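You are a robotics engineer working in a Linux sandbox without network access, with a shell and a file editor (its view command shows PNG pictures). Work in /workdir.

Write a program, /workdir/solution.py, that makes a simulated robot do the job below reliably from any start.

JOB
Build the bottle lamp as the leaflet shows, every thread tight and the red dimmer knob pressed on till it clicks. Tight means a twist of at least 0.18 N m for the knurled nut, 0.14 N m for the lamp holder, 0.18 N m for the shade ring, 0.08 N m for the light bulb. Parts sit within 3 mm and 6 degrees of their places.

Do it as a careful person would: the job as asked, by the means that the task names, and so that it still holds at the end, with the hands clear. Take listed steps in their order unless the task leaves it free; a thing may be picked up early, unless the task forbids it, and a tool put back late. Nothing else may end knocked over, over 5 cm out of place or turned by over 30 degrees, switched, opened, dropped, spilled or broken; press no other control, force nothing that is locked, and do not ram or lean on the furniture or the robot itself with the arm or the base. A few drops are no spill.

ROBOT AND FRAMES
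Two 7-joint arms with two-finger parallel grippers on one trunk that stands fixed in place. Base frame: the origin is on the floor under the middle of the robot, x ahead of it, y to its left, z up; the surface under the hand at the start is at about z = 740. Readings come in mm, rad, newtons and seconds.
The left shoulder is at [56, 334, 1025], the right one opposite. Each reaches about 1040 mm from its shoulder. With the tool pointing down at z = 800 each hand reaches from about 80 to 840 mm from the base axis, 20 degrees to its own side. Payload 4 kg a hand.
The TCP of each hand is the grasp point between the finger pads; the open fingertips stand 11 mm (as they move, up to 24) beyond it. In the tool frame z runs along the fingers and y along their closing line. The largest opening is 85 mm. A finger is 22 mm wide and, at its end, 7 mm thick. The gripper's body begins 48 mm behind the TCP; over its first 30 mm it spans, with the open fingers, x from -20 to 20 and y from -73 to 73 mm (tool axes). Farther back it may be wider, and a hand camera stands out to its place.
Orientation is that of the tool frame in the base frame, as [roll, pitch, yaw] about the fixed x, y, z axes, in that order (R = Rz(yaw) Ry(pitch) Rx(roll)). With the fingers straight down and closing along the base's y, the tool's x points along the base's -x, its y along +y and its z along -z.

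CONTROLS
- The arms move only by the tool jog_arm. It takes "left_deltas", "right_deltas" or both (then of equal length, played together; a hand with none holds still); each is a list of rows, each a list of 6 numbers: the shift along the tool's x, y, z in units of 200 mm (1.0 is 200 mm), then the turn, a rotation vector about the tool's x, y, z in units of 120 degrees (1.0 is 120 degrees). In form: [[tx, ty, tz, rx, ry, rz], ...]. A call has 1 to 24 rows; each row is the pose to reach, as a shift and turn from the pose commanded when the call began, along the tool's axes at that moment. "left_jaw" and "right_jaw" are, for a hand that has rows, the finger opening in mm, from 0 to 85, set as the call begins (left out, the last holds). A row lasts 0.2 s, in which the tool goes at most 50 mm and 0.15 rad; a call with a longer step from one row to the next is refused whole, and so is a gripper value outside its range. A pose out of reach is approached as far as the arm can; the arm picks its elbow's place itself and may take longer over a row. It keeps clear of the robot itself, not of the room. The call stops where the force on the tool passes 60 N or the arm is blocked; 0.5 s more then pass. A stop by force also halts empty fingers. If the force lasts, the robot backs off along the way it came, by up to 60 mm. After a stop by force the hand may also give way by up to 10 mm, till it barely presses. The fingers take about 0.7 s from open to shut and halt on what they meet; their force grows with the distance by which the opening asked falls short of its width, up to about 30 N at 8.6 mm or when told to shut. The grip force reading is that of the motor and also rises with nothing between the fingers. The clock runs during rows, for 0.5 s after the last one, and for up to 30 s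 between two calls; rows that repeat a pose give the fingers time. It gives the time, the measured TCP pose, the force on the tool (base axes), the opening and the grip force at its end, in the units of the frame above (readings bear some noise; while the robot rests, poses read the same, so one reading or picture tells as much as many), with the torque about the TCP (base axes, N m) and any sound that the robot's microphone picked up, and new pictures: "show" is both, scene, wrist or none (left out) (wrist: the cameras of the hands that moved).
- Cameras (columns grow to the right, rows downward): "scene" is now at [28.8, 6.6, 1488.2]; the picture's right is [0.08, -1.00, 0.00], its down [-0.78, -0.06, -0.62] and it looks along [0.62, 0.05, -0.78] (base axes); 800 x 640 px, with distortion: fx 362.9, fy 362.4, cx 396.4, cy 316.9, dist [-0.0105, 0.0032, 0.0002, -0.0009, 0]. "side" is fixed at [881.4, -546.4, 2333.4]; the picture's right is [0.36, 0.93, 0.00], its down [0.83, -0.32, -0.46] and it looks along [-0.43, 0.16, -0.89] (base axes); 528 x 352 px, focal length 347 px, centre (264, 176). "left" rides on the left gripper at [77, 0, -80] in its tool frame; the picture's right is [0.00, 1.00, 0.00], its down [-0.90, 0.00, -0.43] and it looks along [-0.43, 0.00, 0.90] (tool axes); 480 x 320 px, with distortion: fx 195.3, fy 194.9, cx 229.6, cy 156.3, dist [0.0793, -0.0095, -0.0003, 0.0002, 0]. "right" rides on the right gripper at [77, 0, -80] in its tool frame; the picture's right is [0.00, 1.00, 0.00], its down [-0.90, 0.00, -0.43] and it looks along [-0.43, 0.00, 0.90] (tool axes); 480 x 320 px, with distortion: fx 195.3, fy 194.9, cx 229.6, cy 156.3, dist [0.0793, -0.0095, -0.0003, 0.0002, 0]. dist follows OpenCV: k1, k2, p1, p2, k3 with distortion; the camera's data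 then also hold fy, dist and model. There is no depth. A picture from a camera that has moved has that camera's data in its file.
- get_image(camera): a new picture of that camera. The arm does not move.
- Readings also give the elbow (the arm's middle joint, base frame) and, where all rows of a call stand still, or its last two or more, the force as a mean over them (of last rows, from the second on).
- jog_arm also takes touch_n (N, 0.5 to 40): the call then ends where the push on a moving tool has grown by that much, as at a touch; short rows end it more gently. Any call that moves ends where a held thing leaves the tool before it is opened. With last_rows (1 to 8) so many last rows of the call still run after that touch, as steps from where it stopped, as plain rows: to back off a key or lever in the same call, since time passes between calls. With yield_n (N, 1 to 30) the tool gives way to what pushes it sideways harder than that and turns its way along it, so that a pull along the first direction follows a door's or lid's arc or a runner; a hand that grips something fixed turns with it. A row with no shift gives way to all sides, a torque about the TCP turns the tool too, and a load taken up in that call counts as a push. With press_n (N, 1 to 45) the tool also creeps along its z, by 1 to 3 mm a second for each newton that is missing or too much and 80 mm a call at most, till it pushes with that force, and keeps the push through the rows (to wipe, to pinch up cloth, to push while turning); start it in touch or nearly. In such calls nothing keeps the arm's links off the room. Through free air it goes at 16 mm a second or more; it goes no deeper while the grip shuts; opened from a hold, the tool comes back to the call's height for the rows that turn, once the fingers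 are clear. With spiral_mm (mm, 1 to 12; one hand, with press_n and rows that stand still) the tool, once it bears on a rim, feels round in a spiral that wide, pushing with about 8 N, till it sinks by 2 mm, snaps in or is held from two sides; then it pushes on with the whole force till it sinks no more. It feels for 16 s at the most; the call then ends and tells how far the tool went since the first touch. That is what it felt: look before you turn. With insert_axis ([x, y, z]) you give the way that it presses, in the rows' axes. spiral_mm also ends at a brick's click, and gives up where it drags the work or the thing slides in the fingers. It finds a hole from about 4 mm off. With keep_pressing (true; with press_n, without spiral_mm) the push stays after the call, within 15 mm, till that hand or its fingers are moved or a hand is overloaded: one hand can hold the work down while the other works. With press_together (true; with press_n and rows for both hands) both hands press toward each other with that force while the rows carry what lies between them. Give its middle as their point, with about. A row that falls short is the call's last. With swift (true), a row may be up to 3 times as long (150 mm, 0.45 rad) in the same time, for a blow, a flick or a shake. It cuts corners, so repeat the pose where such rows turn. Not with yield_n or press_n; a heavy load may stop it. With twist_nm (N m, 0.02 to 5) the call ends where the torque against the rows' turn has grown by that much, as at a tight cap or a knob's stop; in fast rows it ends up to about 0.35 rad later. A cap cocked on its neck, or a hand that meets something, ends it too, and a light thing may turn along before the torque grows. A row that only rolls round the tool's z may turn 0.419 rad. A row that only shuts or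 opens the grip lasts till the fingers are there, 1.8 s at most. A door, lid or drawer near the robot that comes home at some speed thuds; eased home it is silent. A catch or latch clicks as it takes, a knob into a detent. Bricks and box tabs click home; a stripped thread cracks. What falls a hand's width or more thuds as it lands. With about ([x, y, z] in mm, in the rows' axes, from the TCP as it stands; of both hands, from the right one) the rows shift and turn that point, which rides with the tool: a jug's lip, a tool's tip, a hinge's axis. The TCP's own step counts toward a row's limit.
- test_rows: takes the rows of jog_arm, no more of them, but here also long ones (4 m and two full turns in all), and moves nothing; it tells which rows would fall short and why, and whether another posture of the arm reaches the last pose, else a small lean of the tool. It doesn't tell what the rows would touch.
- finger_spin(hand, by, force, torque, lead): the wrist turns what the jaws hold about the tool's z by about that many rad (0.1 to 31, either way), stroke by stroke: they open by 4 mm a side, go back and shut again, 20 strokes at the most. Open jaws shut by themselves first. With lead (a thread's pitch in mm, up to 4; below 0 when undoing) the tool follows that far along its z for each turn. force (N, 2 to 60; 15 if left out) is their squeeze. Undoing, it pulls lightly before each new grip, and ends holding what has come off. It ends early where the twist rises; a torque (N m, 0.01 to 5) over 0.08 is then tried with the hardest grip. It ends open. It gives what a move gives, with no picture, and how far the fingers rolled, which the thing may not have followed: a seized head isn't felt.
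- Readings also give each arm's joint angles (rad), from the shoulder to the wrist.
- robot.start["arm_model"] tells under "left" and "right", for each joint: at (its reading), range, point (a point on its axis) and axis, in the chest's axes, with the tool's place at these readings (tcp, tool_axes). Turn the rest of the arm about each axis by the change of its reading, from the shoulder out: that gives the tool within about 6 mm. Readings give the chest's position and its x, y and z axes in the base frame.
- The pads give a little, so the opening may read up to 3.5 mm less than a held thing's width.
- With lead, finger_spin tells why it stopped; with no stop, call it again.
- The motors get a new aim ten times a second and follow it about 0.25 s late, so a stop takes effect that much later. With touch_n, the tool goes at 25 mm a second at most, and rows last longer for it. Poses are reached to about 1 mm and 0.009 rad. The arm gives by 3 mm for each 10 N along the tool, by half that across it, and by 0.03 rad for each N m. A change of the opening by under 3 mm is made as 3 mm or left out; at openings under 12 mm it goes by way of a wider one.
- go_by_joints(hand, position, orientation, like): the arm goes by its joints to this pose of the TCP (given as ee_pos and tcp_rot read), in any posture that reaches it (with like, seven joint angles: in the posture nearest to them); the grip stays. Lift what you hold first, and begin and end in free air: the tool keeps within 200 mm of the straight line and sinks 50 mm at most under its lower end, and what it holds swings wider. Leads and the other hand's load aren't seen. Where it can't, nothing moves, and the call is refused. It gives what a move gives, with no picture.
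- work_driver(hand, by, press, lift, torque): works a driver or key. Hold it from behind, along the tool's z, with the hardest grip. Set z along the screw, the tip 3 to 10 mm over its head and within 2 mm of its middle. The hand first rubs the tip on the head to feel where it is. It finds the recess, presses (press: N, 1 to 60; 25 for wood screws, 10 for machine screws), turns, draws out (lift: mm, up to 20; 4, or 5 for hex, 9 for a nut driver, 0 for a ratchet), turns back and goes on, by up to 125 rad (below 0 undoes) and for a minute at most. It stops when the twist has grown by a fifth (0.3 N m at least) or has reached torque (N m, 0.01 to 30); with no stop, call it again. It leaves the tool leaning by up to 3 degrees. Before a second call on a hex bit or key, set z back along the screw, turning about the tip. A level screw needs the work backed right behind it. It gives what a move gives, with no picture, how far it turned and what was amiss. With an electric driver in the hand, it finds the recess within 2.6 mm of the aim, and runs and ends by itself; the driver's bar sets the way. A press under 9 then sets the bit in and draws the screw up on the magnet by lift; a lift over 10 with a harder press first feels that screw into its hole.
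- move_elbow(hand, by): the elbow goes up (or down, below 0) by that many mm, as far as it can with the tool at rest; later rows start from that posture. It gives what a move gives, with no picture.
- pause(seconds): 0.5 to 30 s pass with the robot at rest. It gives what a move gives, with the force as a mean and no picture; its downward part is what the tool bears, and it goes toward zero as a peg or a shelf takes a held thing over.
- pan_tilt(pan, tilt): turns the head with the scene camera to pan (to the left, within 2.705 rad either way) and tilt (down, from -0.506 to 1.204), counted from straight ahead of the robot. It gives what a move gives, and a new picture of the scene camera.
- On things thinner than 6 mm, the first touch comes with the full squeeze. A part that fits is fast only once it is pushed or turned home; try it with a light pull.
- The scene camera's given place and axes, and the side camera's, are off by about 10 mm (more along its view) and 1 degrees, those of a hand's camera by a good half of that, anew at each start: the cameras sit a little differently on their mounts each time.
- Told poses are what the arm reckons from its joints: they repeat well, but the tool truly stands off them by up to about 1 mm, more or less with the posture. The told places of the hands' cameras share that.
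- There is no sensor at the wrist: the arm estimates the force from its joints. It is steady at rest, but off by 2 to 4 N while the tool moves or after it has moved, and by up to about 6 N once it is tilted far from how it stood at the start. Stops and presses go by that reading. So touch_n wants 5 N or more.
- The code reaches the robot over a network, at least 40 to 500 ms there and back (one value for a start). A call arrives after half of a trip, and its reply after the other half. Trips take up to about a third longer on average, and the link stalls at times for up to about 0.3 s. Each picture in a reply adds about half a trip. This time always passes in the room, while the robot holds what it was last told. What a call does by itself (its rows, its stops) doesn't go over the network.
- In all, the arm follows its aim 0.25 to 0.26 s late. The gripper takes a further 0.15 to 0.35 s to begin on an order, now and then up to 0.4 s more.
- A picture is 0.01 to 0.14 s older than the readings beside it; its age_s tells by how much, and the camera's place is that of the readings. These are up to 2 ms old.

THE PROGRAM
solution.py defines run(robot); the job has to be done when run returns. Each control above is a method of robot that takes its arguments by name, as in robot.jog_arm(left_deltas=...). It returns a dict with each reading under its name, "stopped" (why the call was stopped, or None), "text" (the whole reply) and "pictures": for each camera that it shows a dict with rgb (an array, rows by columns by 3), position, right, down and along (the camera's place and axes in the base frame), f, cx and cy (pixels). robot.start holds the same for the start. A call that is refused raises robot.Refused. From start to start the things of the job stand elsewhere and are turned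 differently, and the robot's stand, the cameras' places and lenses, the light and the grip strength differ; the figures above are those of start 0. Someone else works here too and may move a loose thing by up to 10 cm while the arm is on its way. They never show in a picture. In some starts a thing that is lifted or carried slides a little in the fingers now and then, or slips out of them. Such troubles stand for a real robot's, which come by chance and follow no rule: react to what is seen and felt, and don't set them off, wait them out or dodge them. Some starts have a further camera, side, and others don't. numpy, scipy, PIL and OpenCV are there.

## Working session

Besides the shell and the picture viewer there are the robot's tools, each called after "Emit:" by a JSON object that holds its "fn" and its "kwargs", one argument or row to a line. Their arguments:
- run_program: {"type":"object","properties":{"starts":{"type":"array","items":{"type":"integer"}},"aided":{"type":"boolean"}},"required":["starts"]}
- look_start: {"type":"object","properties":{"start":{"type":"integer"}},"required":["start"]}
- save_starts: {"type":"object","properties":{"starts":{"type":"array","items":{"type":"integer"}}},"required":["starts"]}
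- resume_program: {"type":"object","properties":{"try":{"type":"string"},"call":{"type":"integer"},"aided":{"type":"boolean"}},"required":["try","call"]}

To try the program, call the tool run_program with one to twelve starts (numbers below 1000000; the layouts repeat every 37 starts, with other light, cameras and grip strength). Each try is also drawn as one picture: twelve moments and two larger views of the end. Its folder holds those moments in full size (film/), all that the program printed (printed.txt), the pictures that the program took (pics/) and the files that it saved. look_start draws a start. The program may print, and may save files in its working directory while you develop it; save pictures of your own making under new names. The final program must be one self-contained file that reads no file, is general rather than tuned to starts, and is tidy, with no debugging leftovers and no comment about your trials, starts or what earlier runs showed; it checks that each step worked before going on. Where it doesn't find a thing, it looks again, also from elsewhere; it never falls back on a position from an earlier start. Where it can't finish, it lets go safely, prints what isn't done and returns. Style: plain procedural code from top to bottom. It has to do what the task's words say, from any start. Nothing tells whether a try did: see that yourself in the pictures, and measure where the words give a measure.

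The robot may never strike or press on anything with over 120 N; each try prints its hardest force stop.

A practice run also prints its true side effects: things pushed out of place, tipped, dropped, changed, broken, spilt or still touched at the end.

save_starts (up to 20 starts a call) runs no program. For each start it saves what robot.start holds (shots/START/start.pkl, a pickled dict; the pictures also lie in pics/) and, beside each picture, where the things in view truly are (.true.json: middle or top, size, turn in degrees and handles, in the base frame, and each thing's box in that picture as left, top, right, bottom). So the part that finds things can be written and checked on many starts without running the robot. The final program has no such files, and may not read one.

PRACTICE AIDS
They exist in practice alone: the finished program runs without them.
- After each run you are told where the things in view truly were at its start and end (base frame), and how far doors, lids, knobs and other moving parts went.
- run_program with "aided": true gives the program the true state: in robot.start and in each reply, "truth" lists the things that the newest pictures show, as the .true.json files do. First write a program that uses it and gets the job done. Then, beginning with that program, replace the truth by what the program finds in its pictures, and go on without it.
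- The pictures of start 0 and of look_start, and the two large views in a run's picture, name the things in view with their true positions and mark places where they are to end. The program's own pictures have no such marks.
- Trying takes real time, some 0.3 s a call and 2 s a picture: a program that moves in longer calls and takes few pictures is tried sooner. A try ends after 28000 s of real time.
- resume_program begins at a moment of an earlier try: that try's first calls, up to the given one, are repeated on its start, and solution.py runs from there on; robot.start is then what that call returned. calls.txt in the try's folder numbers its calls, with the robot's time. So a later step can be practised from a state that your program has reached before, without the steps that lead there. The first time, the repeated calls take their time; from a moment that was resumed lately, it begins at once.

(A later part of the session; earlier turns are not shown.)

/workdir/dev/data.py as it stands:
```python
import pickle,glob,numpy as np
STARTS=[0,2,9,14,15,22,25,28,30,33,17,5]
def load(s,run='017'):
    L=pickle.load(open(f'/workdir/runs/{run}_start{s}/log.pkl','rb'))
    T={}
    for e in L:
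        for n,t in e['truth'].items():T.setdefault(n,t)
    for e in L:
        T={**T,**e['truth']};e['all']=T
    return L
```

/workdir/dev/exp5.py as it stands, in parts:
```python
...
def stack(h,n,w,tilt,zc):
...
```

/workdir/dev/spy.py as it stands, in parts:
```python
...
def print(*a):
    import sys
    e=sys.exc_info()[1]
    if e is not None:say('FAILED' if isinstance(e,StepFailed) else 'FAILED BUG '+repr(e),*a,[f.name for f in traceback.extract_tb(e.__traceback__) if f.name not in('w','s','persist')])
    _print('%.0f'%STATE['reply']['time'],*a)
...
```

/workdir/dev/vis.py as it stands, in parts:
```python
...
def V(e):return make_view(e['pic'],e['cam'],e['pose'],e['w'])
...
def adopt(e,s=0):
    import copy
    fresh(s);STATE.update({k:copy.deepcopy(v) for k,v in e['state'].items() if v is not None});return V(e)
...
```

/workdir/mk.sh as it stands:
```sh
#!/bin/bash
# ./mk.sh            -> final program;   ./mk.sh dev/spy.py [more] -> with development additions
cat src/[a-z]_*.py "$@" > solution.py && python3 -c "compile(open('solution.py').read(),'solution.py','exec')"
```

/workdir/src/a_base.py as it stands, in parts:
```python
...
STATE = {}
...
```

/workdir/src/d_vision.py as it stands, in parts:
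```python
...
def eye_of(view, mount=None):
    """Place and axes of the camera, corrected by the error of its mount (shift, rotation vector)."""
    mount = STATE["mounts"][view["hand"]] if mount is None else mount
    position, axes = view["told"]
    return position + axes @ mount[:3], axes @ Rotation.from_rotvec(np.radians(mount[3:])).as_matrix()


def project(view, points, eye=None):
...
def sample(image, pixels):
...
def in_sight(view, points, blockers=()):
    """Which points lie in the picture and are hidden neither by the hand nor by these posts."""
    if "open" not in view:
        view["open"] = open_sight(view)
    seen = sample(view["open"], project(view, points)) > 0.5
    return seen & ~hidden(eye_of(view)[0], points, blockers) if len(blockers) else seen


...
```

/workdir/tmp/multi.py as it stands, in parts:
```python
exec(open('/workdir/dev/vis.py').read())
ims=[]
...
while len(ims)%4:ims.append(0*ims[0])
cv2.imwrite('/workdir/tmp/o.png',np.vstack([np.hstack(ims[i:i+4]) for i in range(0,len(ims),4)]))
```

```bash
cd /workdir && cat src/e_calib.py; sed -n 110,270p src/f_find.py
```

```text
# ---------------------------------------------------------------- calibration

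def straight_edge(view, start, end, count, outward):
    """Points along a straight edge and the directions across it, as the camera sees it."""
    points = np.linspace(start, end, count)
    across = unit(np.cross(points[-1] - points[0], eye_of(view)[0] - points))
    return points, across * np.where(across @ outward < 0, -1, 1)[:, None]


def pad_edges(view):
    """The edges of the finger pads that stand against the background."""
    position, rot = view["tool"]
    half, tip = view["width"] / 2 + 0.1, fingertip(view["width"]) + 0.5
    lines = [((-8, half, tip), (8, half, tip), 7, (0, -1, 1)), ((-11, half, tip - 33), (-11, half, tip - 4), 12, (-1, -1, 0)),
             ((8.5, half + 2, tip), (8.5, half + 5, tip), 3, (0, 0, 1))]
    edges = [straight_edge(view, position + rot @ (np.array(start) * side), position + rot @ (np.array(end) * side),
                           count, rot @ (np.array(outward) * side))
             for start, end, count, outward in lines for side in ((1, 1, 1), (1, -1, 1))]
    return tuple(np.vstack(rows) for rows in zip(*edges))


def rough_mount(views):
    """The camera's shift at which the dark finger pads fit the pictures best."""
    best, hand = (-np.inf, None), views[0]["hand"]
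    STATE["mounts"][hand] = np.zeros(6)
    edges = [pad_edges(view) for view in views]
    normals = [in_picture(view, *edge)[1] for view, edge in zip(views, edges)]
    logs = [np.log(cv2.GaussianBlur(view["rgb"].mean(2), (0, 0), 0.8) + 15) for view in views]
    for depth in np.arange(-28, 29, 2.0):
        shifts = np.c_[disc(17, 0.7), np.full(len(disc(17, 0.7)), depth)]
        votes = 0
        for view, (points, _), normal, log in zip(views, edges, normals, logs):
            pixels = project(view, points - (shifts @ view["told"][1].T)[:, None])
            votes = votes + np.tanh(2 * (sample(log, pixels + 1.5 * normal) - sample(log, pixels - 1.5 * normal))).mean(1)
        best = max(best, (votes.max(), shifts[votes.argmax()]), key=lambda entry: entry[0])
    return np.r_[best[1], 0, 0, 0]


def set_frame(thing, x, y, yaw):
    STATE[thing] = {"centre": np.array([x, y]), "axes": np.array([level(yaw)[:2], level(yaw + 90)[:2]]).T}


def on_board(x, y, z=BOARD_Z):
    """A point given from the middle of the board."""
    return np.r_[STATE["board"]["centre"] + STATE["board"]["axes"] @ [x, y], z]


def board_edges(view):
    edges, eye = [], eye_of(view)[0]
    corners = [on_board(x * BOARD_HALF[0], y * BOARD_HALF[1]) for x, y in ((1, -1), (1, 1), (-1, 1), (-1, -1))]
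    for start, end in zip(corners, corners[1:] + corners[:1]):
        outward = unit(np.cross(end - start, UP))
        lower = UP * (TABLE_Z - BOARD_Z) * ((eye - start) @ outward > 0)
        points, across = straight_edge(view, start + lower, end + lower, int(np.linalg.norm(end - start) / 10), outward)
        seen = in_sight(view, points) & (np.linalg.norm(points - eye, axis=1) < 750)
        edges.append((points[seen], across[seen]))
    return tuple(np.vstack(rows) for rows in zip(*edges))


def rough_board(views):
    """Middle of the wood-coloured rectangle on the table."""
    xs, ys = np.arange(130.0, 950, 4), np.arange(-720.0, 720, 4)
    grid = np.stack([*np.meshgrid(xs, ys, indexing="ij"), np.full((len(xs), len(ys)), BOARD_Z)], -1)
    total, count = 0, 0
    for view in views:
        colours = sample(view["rgb"], project(view, grid))
        seen = in_sight(view, grid)
        total, count = total + seen * np.log((colours[..., 0] + 10) / (colours[..., 2] + 10)), count + seen
    warmth = total / np.maximum(count, 1)
    wood = (np.clip((warmth - np.percentile(warmth[count > 0], 85) + 0.2) / 0.1, -1, 1) * (count > 0)).astype(np.float32)
    best = (-np.inf,)
    for yaw in np.arange(-8.0, 8.1, 1.0):
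        local = grid[:105, :231, :2] - grid[52, 115, :2]
        inside = (np.abs(local @ level(yaw)[:2]) < BOARD_HALF[0]) & (np.abs(local @ level(yaw + 90)[:2]) < BOARD_HALF[1])
        votes = cv2.filter2D(wood, -1, inside.astype(np.float32), borderType=cv2.BORDER_CONSTANT)
        row, column = np.unravel_index(votes.argmax(), votes.shape)
        best = max(best, (votes.max(), xs[row], ys[column], yaw))
    return np.array(best[1:])


def calibrate(views):
    """Finds how the hand cameras sit on their mounts, and where the board lies."""
    for hand in HANDS:
        STATE["mounts"][hand] = rough_mount([view for view in views if view["hand"] == hand and view["width"] > 25])
    values = np.r_[STATE["mounts"]["left"], STATE["mounts"]["right"], rough_board(views)]

    def adopt(values):
        STATE["mounts"].update(left=values[:6], right=values[6:12])
        set_frame("board", *values[12:])

    for reach in (5.0, 3.0, 1.5, 1.25):
        adopt(values)
        traced = []
        for view in views:
            pads, rim = pad_edges(view), board_edges(view)
            traced.append((view, pads[0], trace(view, *pads, min(reach, 2.0)),
                           np.c_[seen_from("board", rim[0]).T, rim[0][:, 2]], trace(view, *rim, reach)))

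        def errors(values):
            adopt(values)
            rows = [values[:12] / np.tile([12, 12, 24, 1.2, 1.2, 1.2], 2)]
            for view, pads, pads_found, rim, rim_found in traced:
                rim = np.c_[STATE["board"]["centre"] + rim[:, :2] @ STATE["board"]["axes"].T, rim[:, 2]]
                rows += [misfit(view, pads, pads_found) * (view["width"] > 25), 0.6 * misfit(view, rim, rim_found)]
            return np.concatenate(rows)

        values = least_squares(errors, values, loss="cauchy", f_scale=0.2 * reach, max_nfev=15).x
    adopt(values)
    for view in views:
        view.pop("open", None)
    spots = np.array([on_board(x, y) for x in range(-150, 151, 15) for y in range(-410, 411, 15)])
    for hand in HANDS:
        STATE["wood"][hand] = np.median(np.vstack([sample(view["rgb"], project(view, spots))[in_sight(view, spots)]
                                                   for view in views if view["hand"] == hand]), 0)


def convincing(name, fit, share=1.0):
    """Whether a fit is good enough to act on; the bar sinks a little with each setback."""
    faint = name in ("ring", "shade") or name == "foot" and "bottle" in STATE["built"]
    return fit.get("score", 1.0) > share * (0.27 if faint else 0.4) * (1 - 0.06 * STATE["setbacks"])


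def best_views(views, name, centre, blockers, count=4):
    """The views that show most of a part."""
    probes = centre + 0.6 * radius_of(name) * np.vstack([UP, circle(1.0, 6) + 0.3 * UP])
    merits = [in_sight(view, probes, blockers).mean() ** 2 / np.linalg.norm(eye_of(view)[0] - centre) for view in views]
    return [views[k] for k in np.argsort(merits)[::-1][:count] if merits[k] > 0]


def settled(name, centre, axis):
    """Middle and axis of a part that rests on level ground at this spot, about as it is turned."""
    axis = -axis if name in SYMMETRIC and axis[2] < 0 else axis
    tilt = min(LOOKS[name][1], key=lambda tilt: abs(tilt - angle_between(axis, UP)))
    axis = leaning(heading(axis), tilt)
    ground = (floor_height if name == "foot" else rest_height)(centre)
    tips = 4.2 if name == "carrier" and tilt else 0.0
    return np.r_[centre[:2], ground + tips + reach_along(name, axis, -UP)], axis


def ways_to_lean(name, centre, axis):
    """Axes for a part that may lean here: over the board's edge, or on something next to it."""
    extent = max(radius_of(name), half_height(name) * np.hypot(*axis[:2]))
    around = circle(extent, 16)
    heights = floor_height(centre + around)
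    if np.ptp(heights) > 0:
        downhill = unit((heights.mean() - heights) @ around)
        return [axis, Rotation.from_rotvec(np.cross(UP, downhill) * np.ptp(heights) / extent).apply(axis)]
    kin = [other for other, place in STATE["parts"].items() if other == name or apart(place["centre"], centre) < 15]
    gap = thing_gaps(centre[None], np.array([extent]), part_posts(kin) + fixtures())[0]
    return [axis] if gap < 2 else []


def grounded(name, centre, axis):
    """The middle of a part that is let down or raised until it just touches the board or the table."""
    corners = (SHAPES[name][:, None, :1] * circle(1.0, 24) + SHAPES[name][:, None, 1:2] * UP) @ frame_along(axis).T
    centre = centre + 12 * UP
    for _ in range(6):
        centre = centre - floor_gaps(centre + corners, 0.0).min() * UP
    return centre


def fit_leaning(views, name, centre, axis, blockers):
    """Fits a part that may have any tilt but touches the ground."""
    for _ in range(3):
        centre, axis, _ = refine(views, SHAPES[name], grounded(name, centre, axis), axis, (3, 3, 1), (8, 8), (1.75,), blockers)
    centre = refine(views, SHAPES[name], grounded(name, centre, axis), axis, (2, 2, 0), reaches=(1.25,), blockers=blockers)[0]
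    return rated(views, name, centre, axis, blockers)


def swing_bulb(views, centre, axis, blockers):
    """Swings a lying bulb about its globe to where the views show most of its neck and cap; gives its middle and axis."""
    out = np.mean(GRIPS["bulb"][:2]) - half_height("bulb")
    globe, axes = centre + out * axis, [leaning(*angles) for angles in zip(*combinations(range(0, 360, 10), range(59, 108, 12)))]
    votes = np.zeros(len(axes))
    for view, (k, axis) in itertools.product(views, enumerate(axes)):
        points, outward, _ = outline(view, SHAPES["bulb"], globe - out * axis, axis, blockers)
        neck = np.linalg.norm(points - globe, axis=1) > radius_of("bulb") + 2
        votes[k] += (trace(view, points[neck], outward[neck], 1.5)[2] - 0.4).sum()
    return globe - out * axes[votes.argmax()], axes[votes.argmax()]


def on_lamp(name, centre):
    """Whether a part with this middle is up on the lamp rather than on the table or the foot."""
    foot = STATE["parts"].get("foot")
    return bool(name != "foot" and foot and apart(centre, foot["centre"]) < 20 and centre[2] > FOOT_TOP + size_of(name) + 3)


def polish(views, name, centre, axis, blockers):
    """Fits a resting part to the edges; it may lean where something can tilt it and the views call for it."""
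    if on_lamp(name, centre):
        best = rated(views, name, *refine(views, SHAPES[name], centre, axis, (2, 2, 0.3), (0.5, 0.5), blockers=blockers)[:2], blockers)
    else:
        rest, rest_axis = settled(name, centre, axis)
        fit = refine(views, SHAPES[name], rest, rest_axis, (3, 3, 0), (0, 8 * (abs(rest_axis[2]) < 0.99)), blockers=blockers)
        best = rated(views, name, *fit[:2], blockers)
        for start in ways_to_lean(name, centre, axis) if name != "foot" else []:
            spot = best_move(views[-2:], name, grounded(name, centre, start), start, level_moves(7.0), blockers)[1]
            fit = fit_leaning(views, name, spot, start, blockers)
            if 0.93 * fit["merit"] > best["merit"]:
                best = dict(fit, merit=0.93 * fit["merit"])
    return dict(best, spoke=find_spoke(views, name, best, blockers)) if name in SPOKED else best


def fit_at(views, name, spot, tilt, blockers):
    """The fits of a part that rests with this tilt near a spot."""
    views = best_views(views, name, spot, blockers)
    if not views:
        return []
    blockers = blocking(views, spot, 2 * size_of(name), blockers)
    turns = [0] if tilt in (0, 180) else range(0, 180 if name in SYMMETRIC else 360, 20)
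    radius = 5 + 0.3 * max(radius_of(name), half_height(name) * (name != "foot"))
    rests = [settled(name, spot, leaning(turn, tilt)) for turn in turns]
    tries = [(*best_move(views[:3], name, centre, axis, level_moves(radius), blockers), axis) for centre, axis in rests]
    tries = sorted(tries, key=lambda entry: -entry[0])[:2]
    fits = [polish(views, name, best_move(views, name, centre, axis, level_moves(radius / 3), blockers)[1], axis, blockers)
            for score, centre, axis in tries if score > max(0.08, 0.8 * tries[0][0])]
    if name == "bulb" and tilt and fits and fits[0]["score"] > 0.3:
        fits.append(polish(views, name, *swing_bulb(views[:2], fits[0]["centre"], fits[0]["axis"], blockers), blockers))
    return fits


def search(views, name, middle, half, blockers, count=4):
    """The fair fits of a part within a region, one for each spot, the best one first."""
    found = []
    for tilt in LOOKS[name][1]:
        for vote, spot in candidates(views, name, tilt, middle, half, count):
            if vote > 0.6 * max([fit["score"] for fit in found], default=0):
                found += fit_at(views, name, spot, tilt, blockers)
    found = sorted((fit for fit in found if fit["score"] > 0.15), key=lambda fit: -fit["merit"])
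    return [fit for k, fit in enumerate(found) if all(apart(fit["centre"], better["centre"]) > 15 for better in found[:k])]


def find_spoke(views, name, place, blockers=()):
    """The direction of one of the four spokes of the carrier or the shade."""
    frame, turns = frame_along(place["axis"]), np.arange(0.0, 90.0, 1.5)
    radii = np.arange(26, 72, 4) if name == "carrier" else np.arange(14, 40, 3)
    points = np.array([spoke_points(name, dict(place, spoke=frame @ level(turn)), radii) for turn in turns])
    votes = sum((sample(material_map(view, "brass"), project(view, points)) * in_sight(view, points, blockers)).sum(1) for view in views)
    votes = np.maximum(votes - 0.5 * (votes.max() + np.median(votes)), 0)
    return frame @ level(np.degrees(np.angle(votes @ np.exp(4j * np.radians(turns)))) / 4)


def find_shaft(views, blockers=()):
    """Looks for the dimmer's shaft, a light dot on the dark foot, or the knob on it, and notes it; tells whether it stood out."""
    capped = "knob" in STATE["built"]
    section = SHAPES["knob"] if capped else turned(tube(0, 3, 9))
    half = section[:, 1].max()
    middle = np.r_[STATE["parts"]["foot"]["centre"][:2], FOOT_TOP + 2 * half]
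    tops = middle + np.vstack([circle(SHAFT_RADIUS + off, 400) for off in (-1, 0, 1)])
    blockers = [*blockers, (*middle[:2], 8.0, FOOT_TOP, STEPS["cup"][1])]
    total, count = 0.0, 0.2
    for view in views:
        if capped:
            stands_out = sample(material_map(view, "red"), project(view, tops[:, None] + circle(7.0, 8))).mean(1) - 0.4
        else:
            light = np.log(cv2.GaussianBlur(view["rgb"][..., 2], (0, 0), 0.7) + 12)
            stands_out = sample(light, project(view, tops)) - sample(light, project(view, tops[:, None] + circle(7.0, 8))).max(1)
        seen = in_sight(view, tops, blockers)
        total, count = total + seen * stands_out, count + seen
    votes = total / count
    if votes.max() < 0.12:
        return False
    top = tops[votes > votes.max() - 0.02].mean(0) if capped else tops[votes.argmax()]
    top = refine(views, section, top - half * UP, UP, (1.5, 1.5, 0), reaches=(2.0 if capped else 1.25, 1.0), blockers=blockers)[0]
    STATE["shaft"] = (top - middle) * [1, 1, 0]
    if capped:
        STATE["parts"]["knob"] = upright(top)
    return True
```

```bash
cd /workdir && ls shots | wc -l; ls shots/0 shots/0/pics; python3 -c "
import json
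d=json.load(open('shots/0/pics/000_scene.true.json'))
print(type(d)); 
for t in (d if isinstance(d,list) else d.get('things',d)):
    if 'leaf' in str(t).lower() or 'yellow' in str(t).lower(): print(t)
"; grep -il leaflet tmp/*.py dev/*.py | head; ls -d runs/0{18,20,21,22,30,31,32}_* | sed 's/.*start//' | awk '{print $1%37}' | sort -nu | tr '\n' ' '
```

```text
37
shots/0:
pics
start.pkl

shots/0/pics:
000_left.json
000_left.png
000_left.true.json
000_right.json
000_right.png
000_right.true.json
000_scene.json
000_scene.png
000_scene.true.json
000_side.json
000_side.png
000_side.true.json
<class 'dict'>
{'name': 'yellow wooden bead', 'centre': [479.0, 404.0, 760.0], 'size': [32.0, 30.0, 22.0], 'yaw': 124.0, 'tilt': 0, 'foot_top_z': [749.0, 771.0], 'box': [237, 349, 252, 362]}
tmp/det.py
tmp/det2.py
tmp/lay.py
tmp/leaf.py
tmp/path.py
tmp/plan.py
tmp/tr.py
dev/aid.py
dev/exp6.py
dev/spy.py
0 1 2 3 4 5 6 7 8 9 10 11 12 13 14 15 16 17 18 19 20 21 22 23 24 25 26 27 28 29 30 31 32 33 34 35 36 
```

```bash
cd /workdir && export OMP_NUM_THREADS=1 OPENBLAS_NUM_THREADS=1 && cat > tmp/leaf_all.py <<'E'
exec(open('/workdir/dev/vis.py').read())
seen={}
for d in sorted(glob.glob('/workdir/runs/0[23]*_start*/log.pkl'),reverse=True):
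    s=int(d.split('start')[1].split('/')[0])
    if s%37 in seen:continue
    L=pickle.load(open(d,'rb'))
    if len(L)<30:continue
    adopt(L[12],s);lf=STATE['leaflet']
    u,h=np.meshgrid(np.linspace(225,-225,300),np.linspace(315,0,210))
    P=np.concatenate([lf['centre']+np.stack([h*0.5,u],-1)@lf['axes'].T,(740+h*0.866)[...,None]],-1)
    best=None
    for e in L:
        v=V(e);eye=eye_of(v);
        if ((P[::30,::30]-eye[0])@eye[1][:,2]).min()<50:continue
        vis=in_sight(v,P[::15,::15]).mean()
        if vis<0.9:continue
        px=project(v,P[[0,0,-1,-1],[0,-1,-1,0]]);a=cv2.contourArea(px.astype(np.float32))*vis**6
        if best is None or a>best[0]:best=(a,v)
    if best is None:continue
    im=sample(best[1]['rgb'],project(best[1],P));im=np.clip(im*210/np.percentile(im,85,axis=(0,1)),0,255)[:,:,::-1].astype(np.uint8).copy()
    cv2.putText(im,str(s%37),(2,16),0,0.6,(0,0,255),2);seen[s%37]=im
ims=[seen[k] for k in sorted(seen)];print(sorted(seen))
while len(ims)%6:ims.append(0*ims[0])
cv2.imwrite('/workdir/tmp/o.png',np.vstack([np.hstack(ims[i:i+6]) for i in range(0,len(ims),6)]))
E
python3 tmp/leaf_all.py
```

```text
[1, 3, 4, 6, 7, 8, 9, 10, 11, 14, 15, 16, 19, 20, 21, 22, 23, 24, 25, 26, 27, 28]
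```

View /workdir/tmp/o.png

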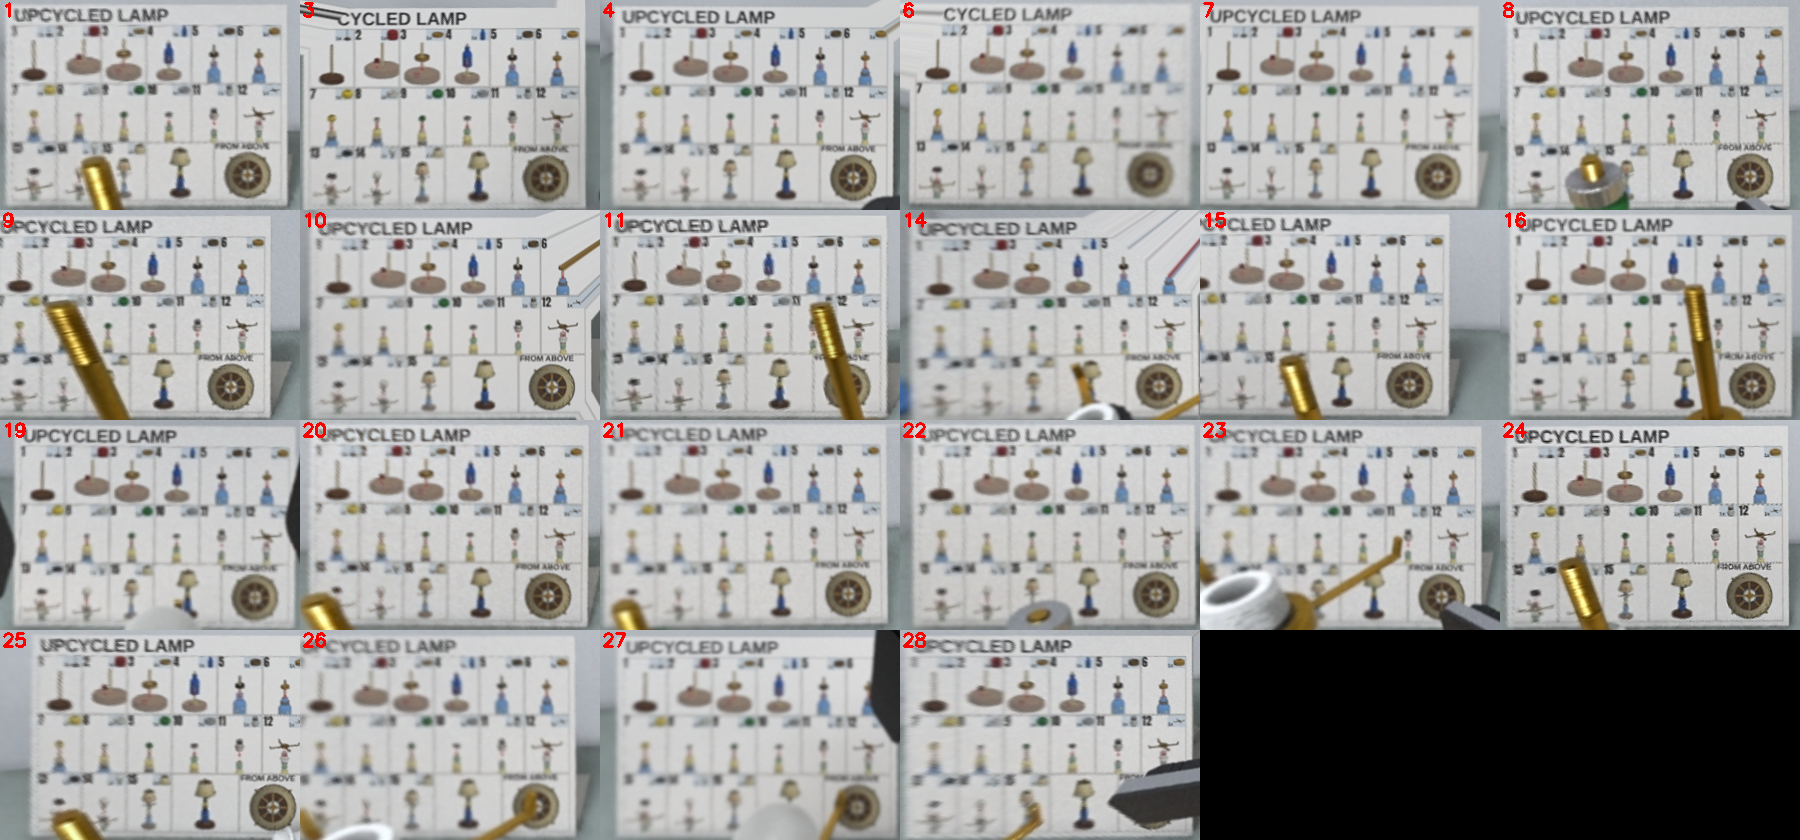

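```bash
cd /workdir && export OMP_NUM_THREADS=1 OPENBLAS_NUM_THREADS=1 && ./mk.sh && python3 dev/smoke.py; grep -n "open(\|pickle\|truth\|import \|print(" solution.py; grep -n -i "trial\|start [0-9]\|debug\|todo\|earlier run\|layout" solution.py; python3 -m pyflakes solution.py 2>&1 | head; python3 - <<'E'
import ast,re
s=open('/workdir/solution.py').read();t=ast.parse(s)
names=[n.name for n in t.body if isinstance(n,(ast.FunctionDef,ast.ClassDef))]+[x.id for n in t.body if isinstance(n,ast.Assign) for x in n.targets]
print('unused:',[n for n in names if len(re.findall(r'\b%s\b'%n,s))<2 and n!='run'],'dups:',[n for n in set(names) if names.count(n)>1])
print(len(s.splitlines()),'lines; longest',max(map(len,s.splitlines())))
E
md5sum solution.py; cp solution.py tmp/final_v1.py
```

```text
smoke ok
5:import itertools
6:import re
8:import cv2
9:import numpy as np
10:from scipy.optimize import least_squares
11:from scipy.spatial.transform import Rotation
2245:            print("%s: %s" % (name, trouble))
2290:    print("Not done: " + ", ".join(name for _, name in steps) if steps else "The lamp is built.")
python3.13: No module named pyflakes
unused: [] dups: []
2290 lines; longest 143
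5cc89d5c22e77ecca0e29f9615c9b35e  solution.py
```

```bash
cd /workdir && md5sum solution.py tmp/final_v1.py && ls runs | tail -3
```

```text
5cc89d5c22e77ecca0e29f9615c9b35e  solution.py
5cc89d5c22e77ecca0e29f9615c9b35e  tmp/final_v1.py
032_start68
032_start70
032_start71
```

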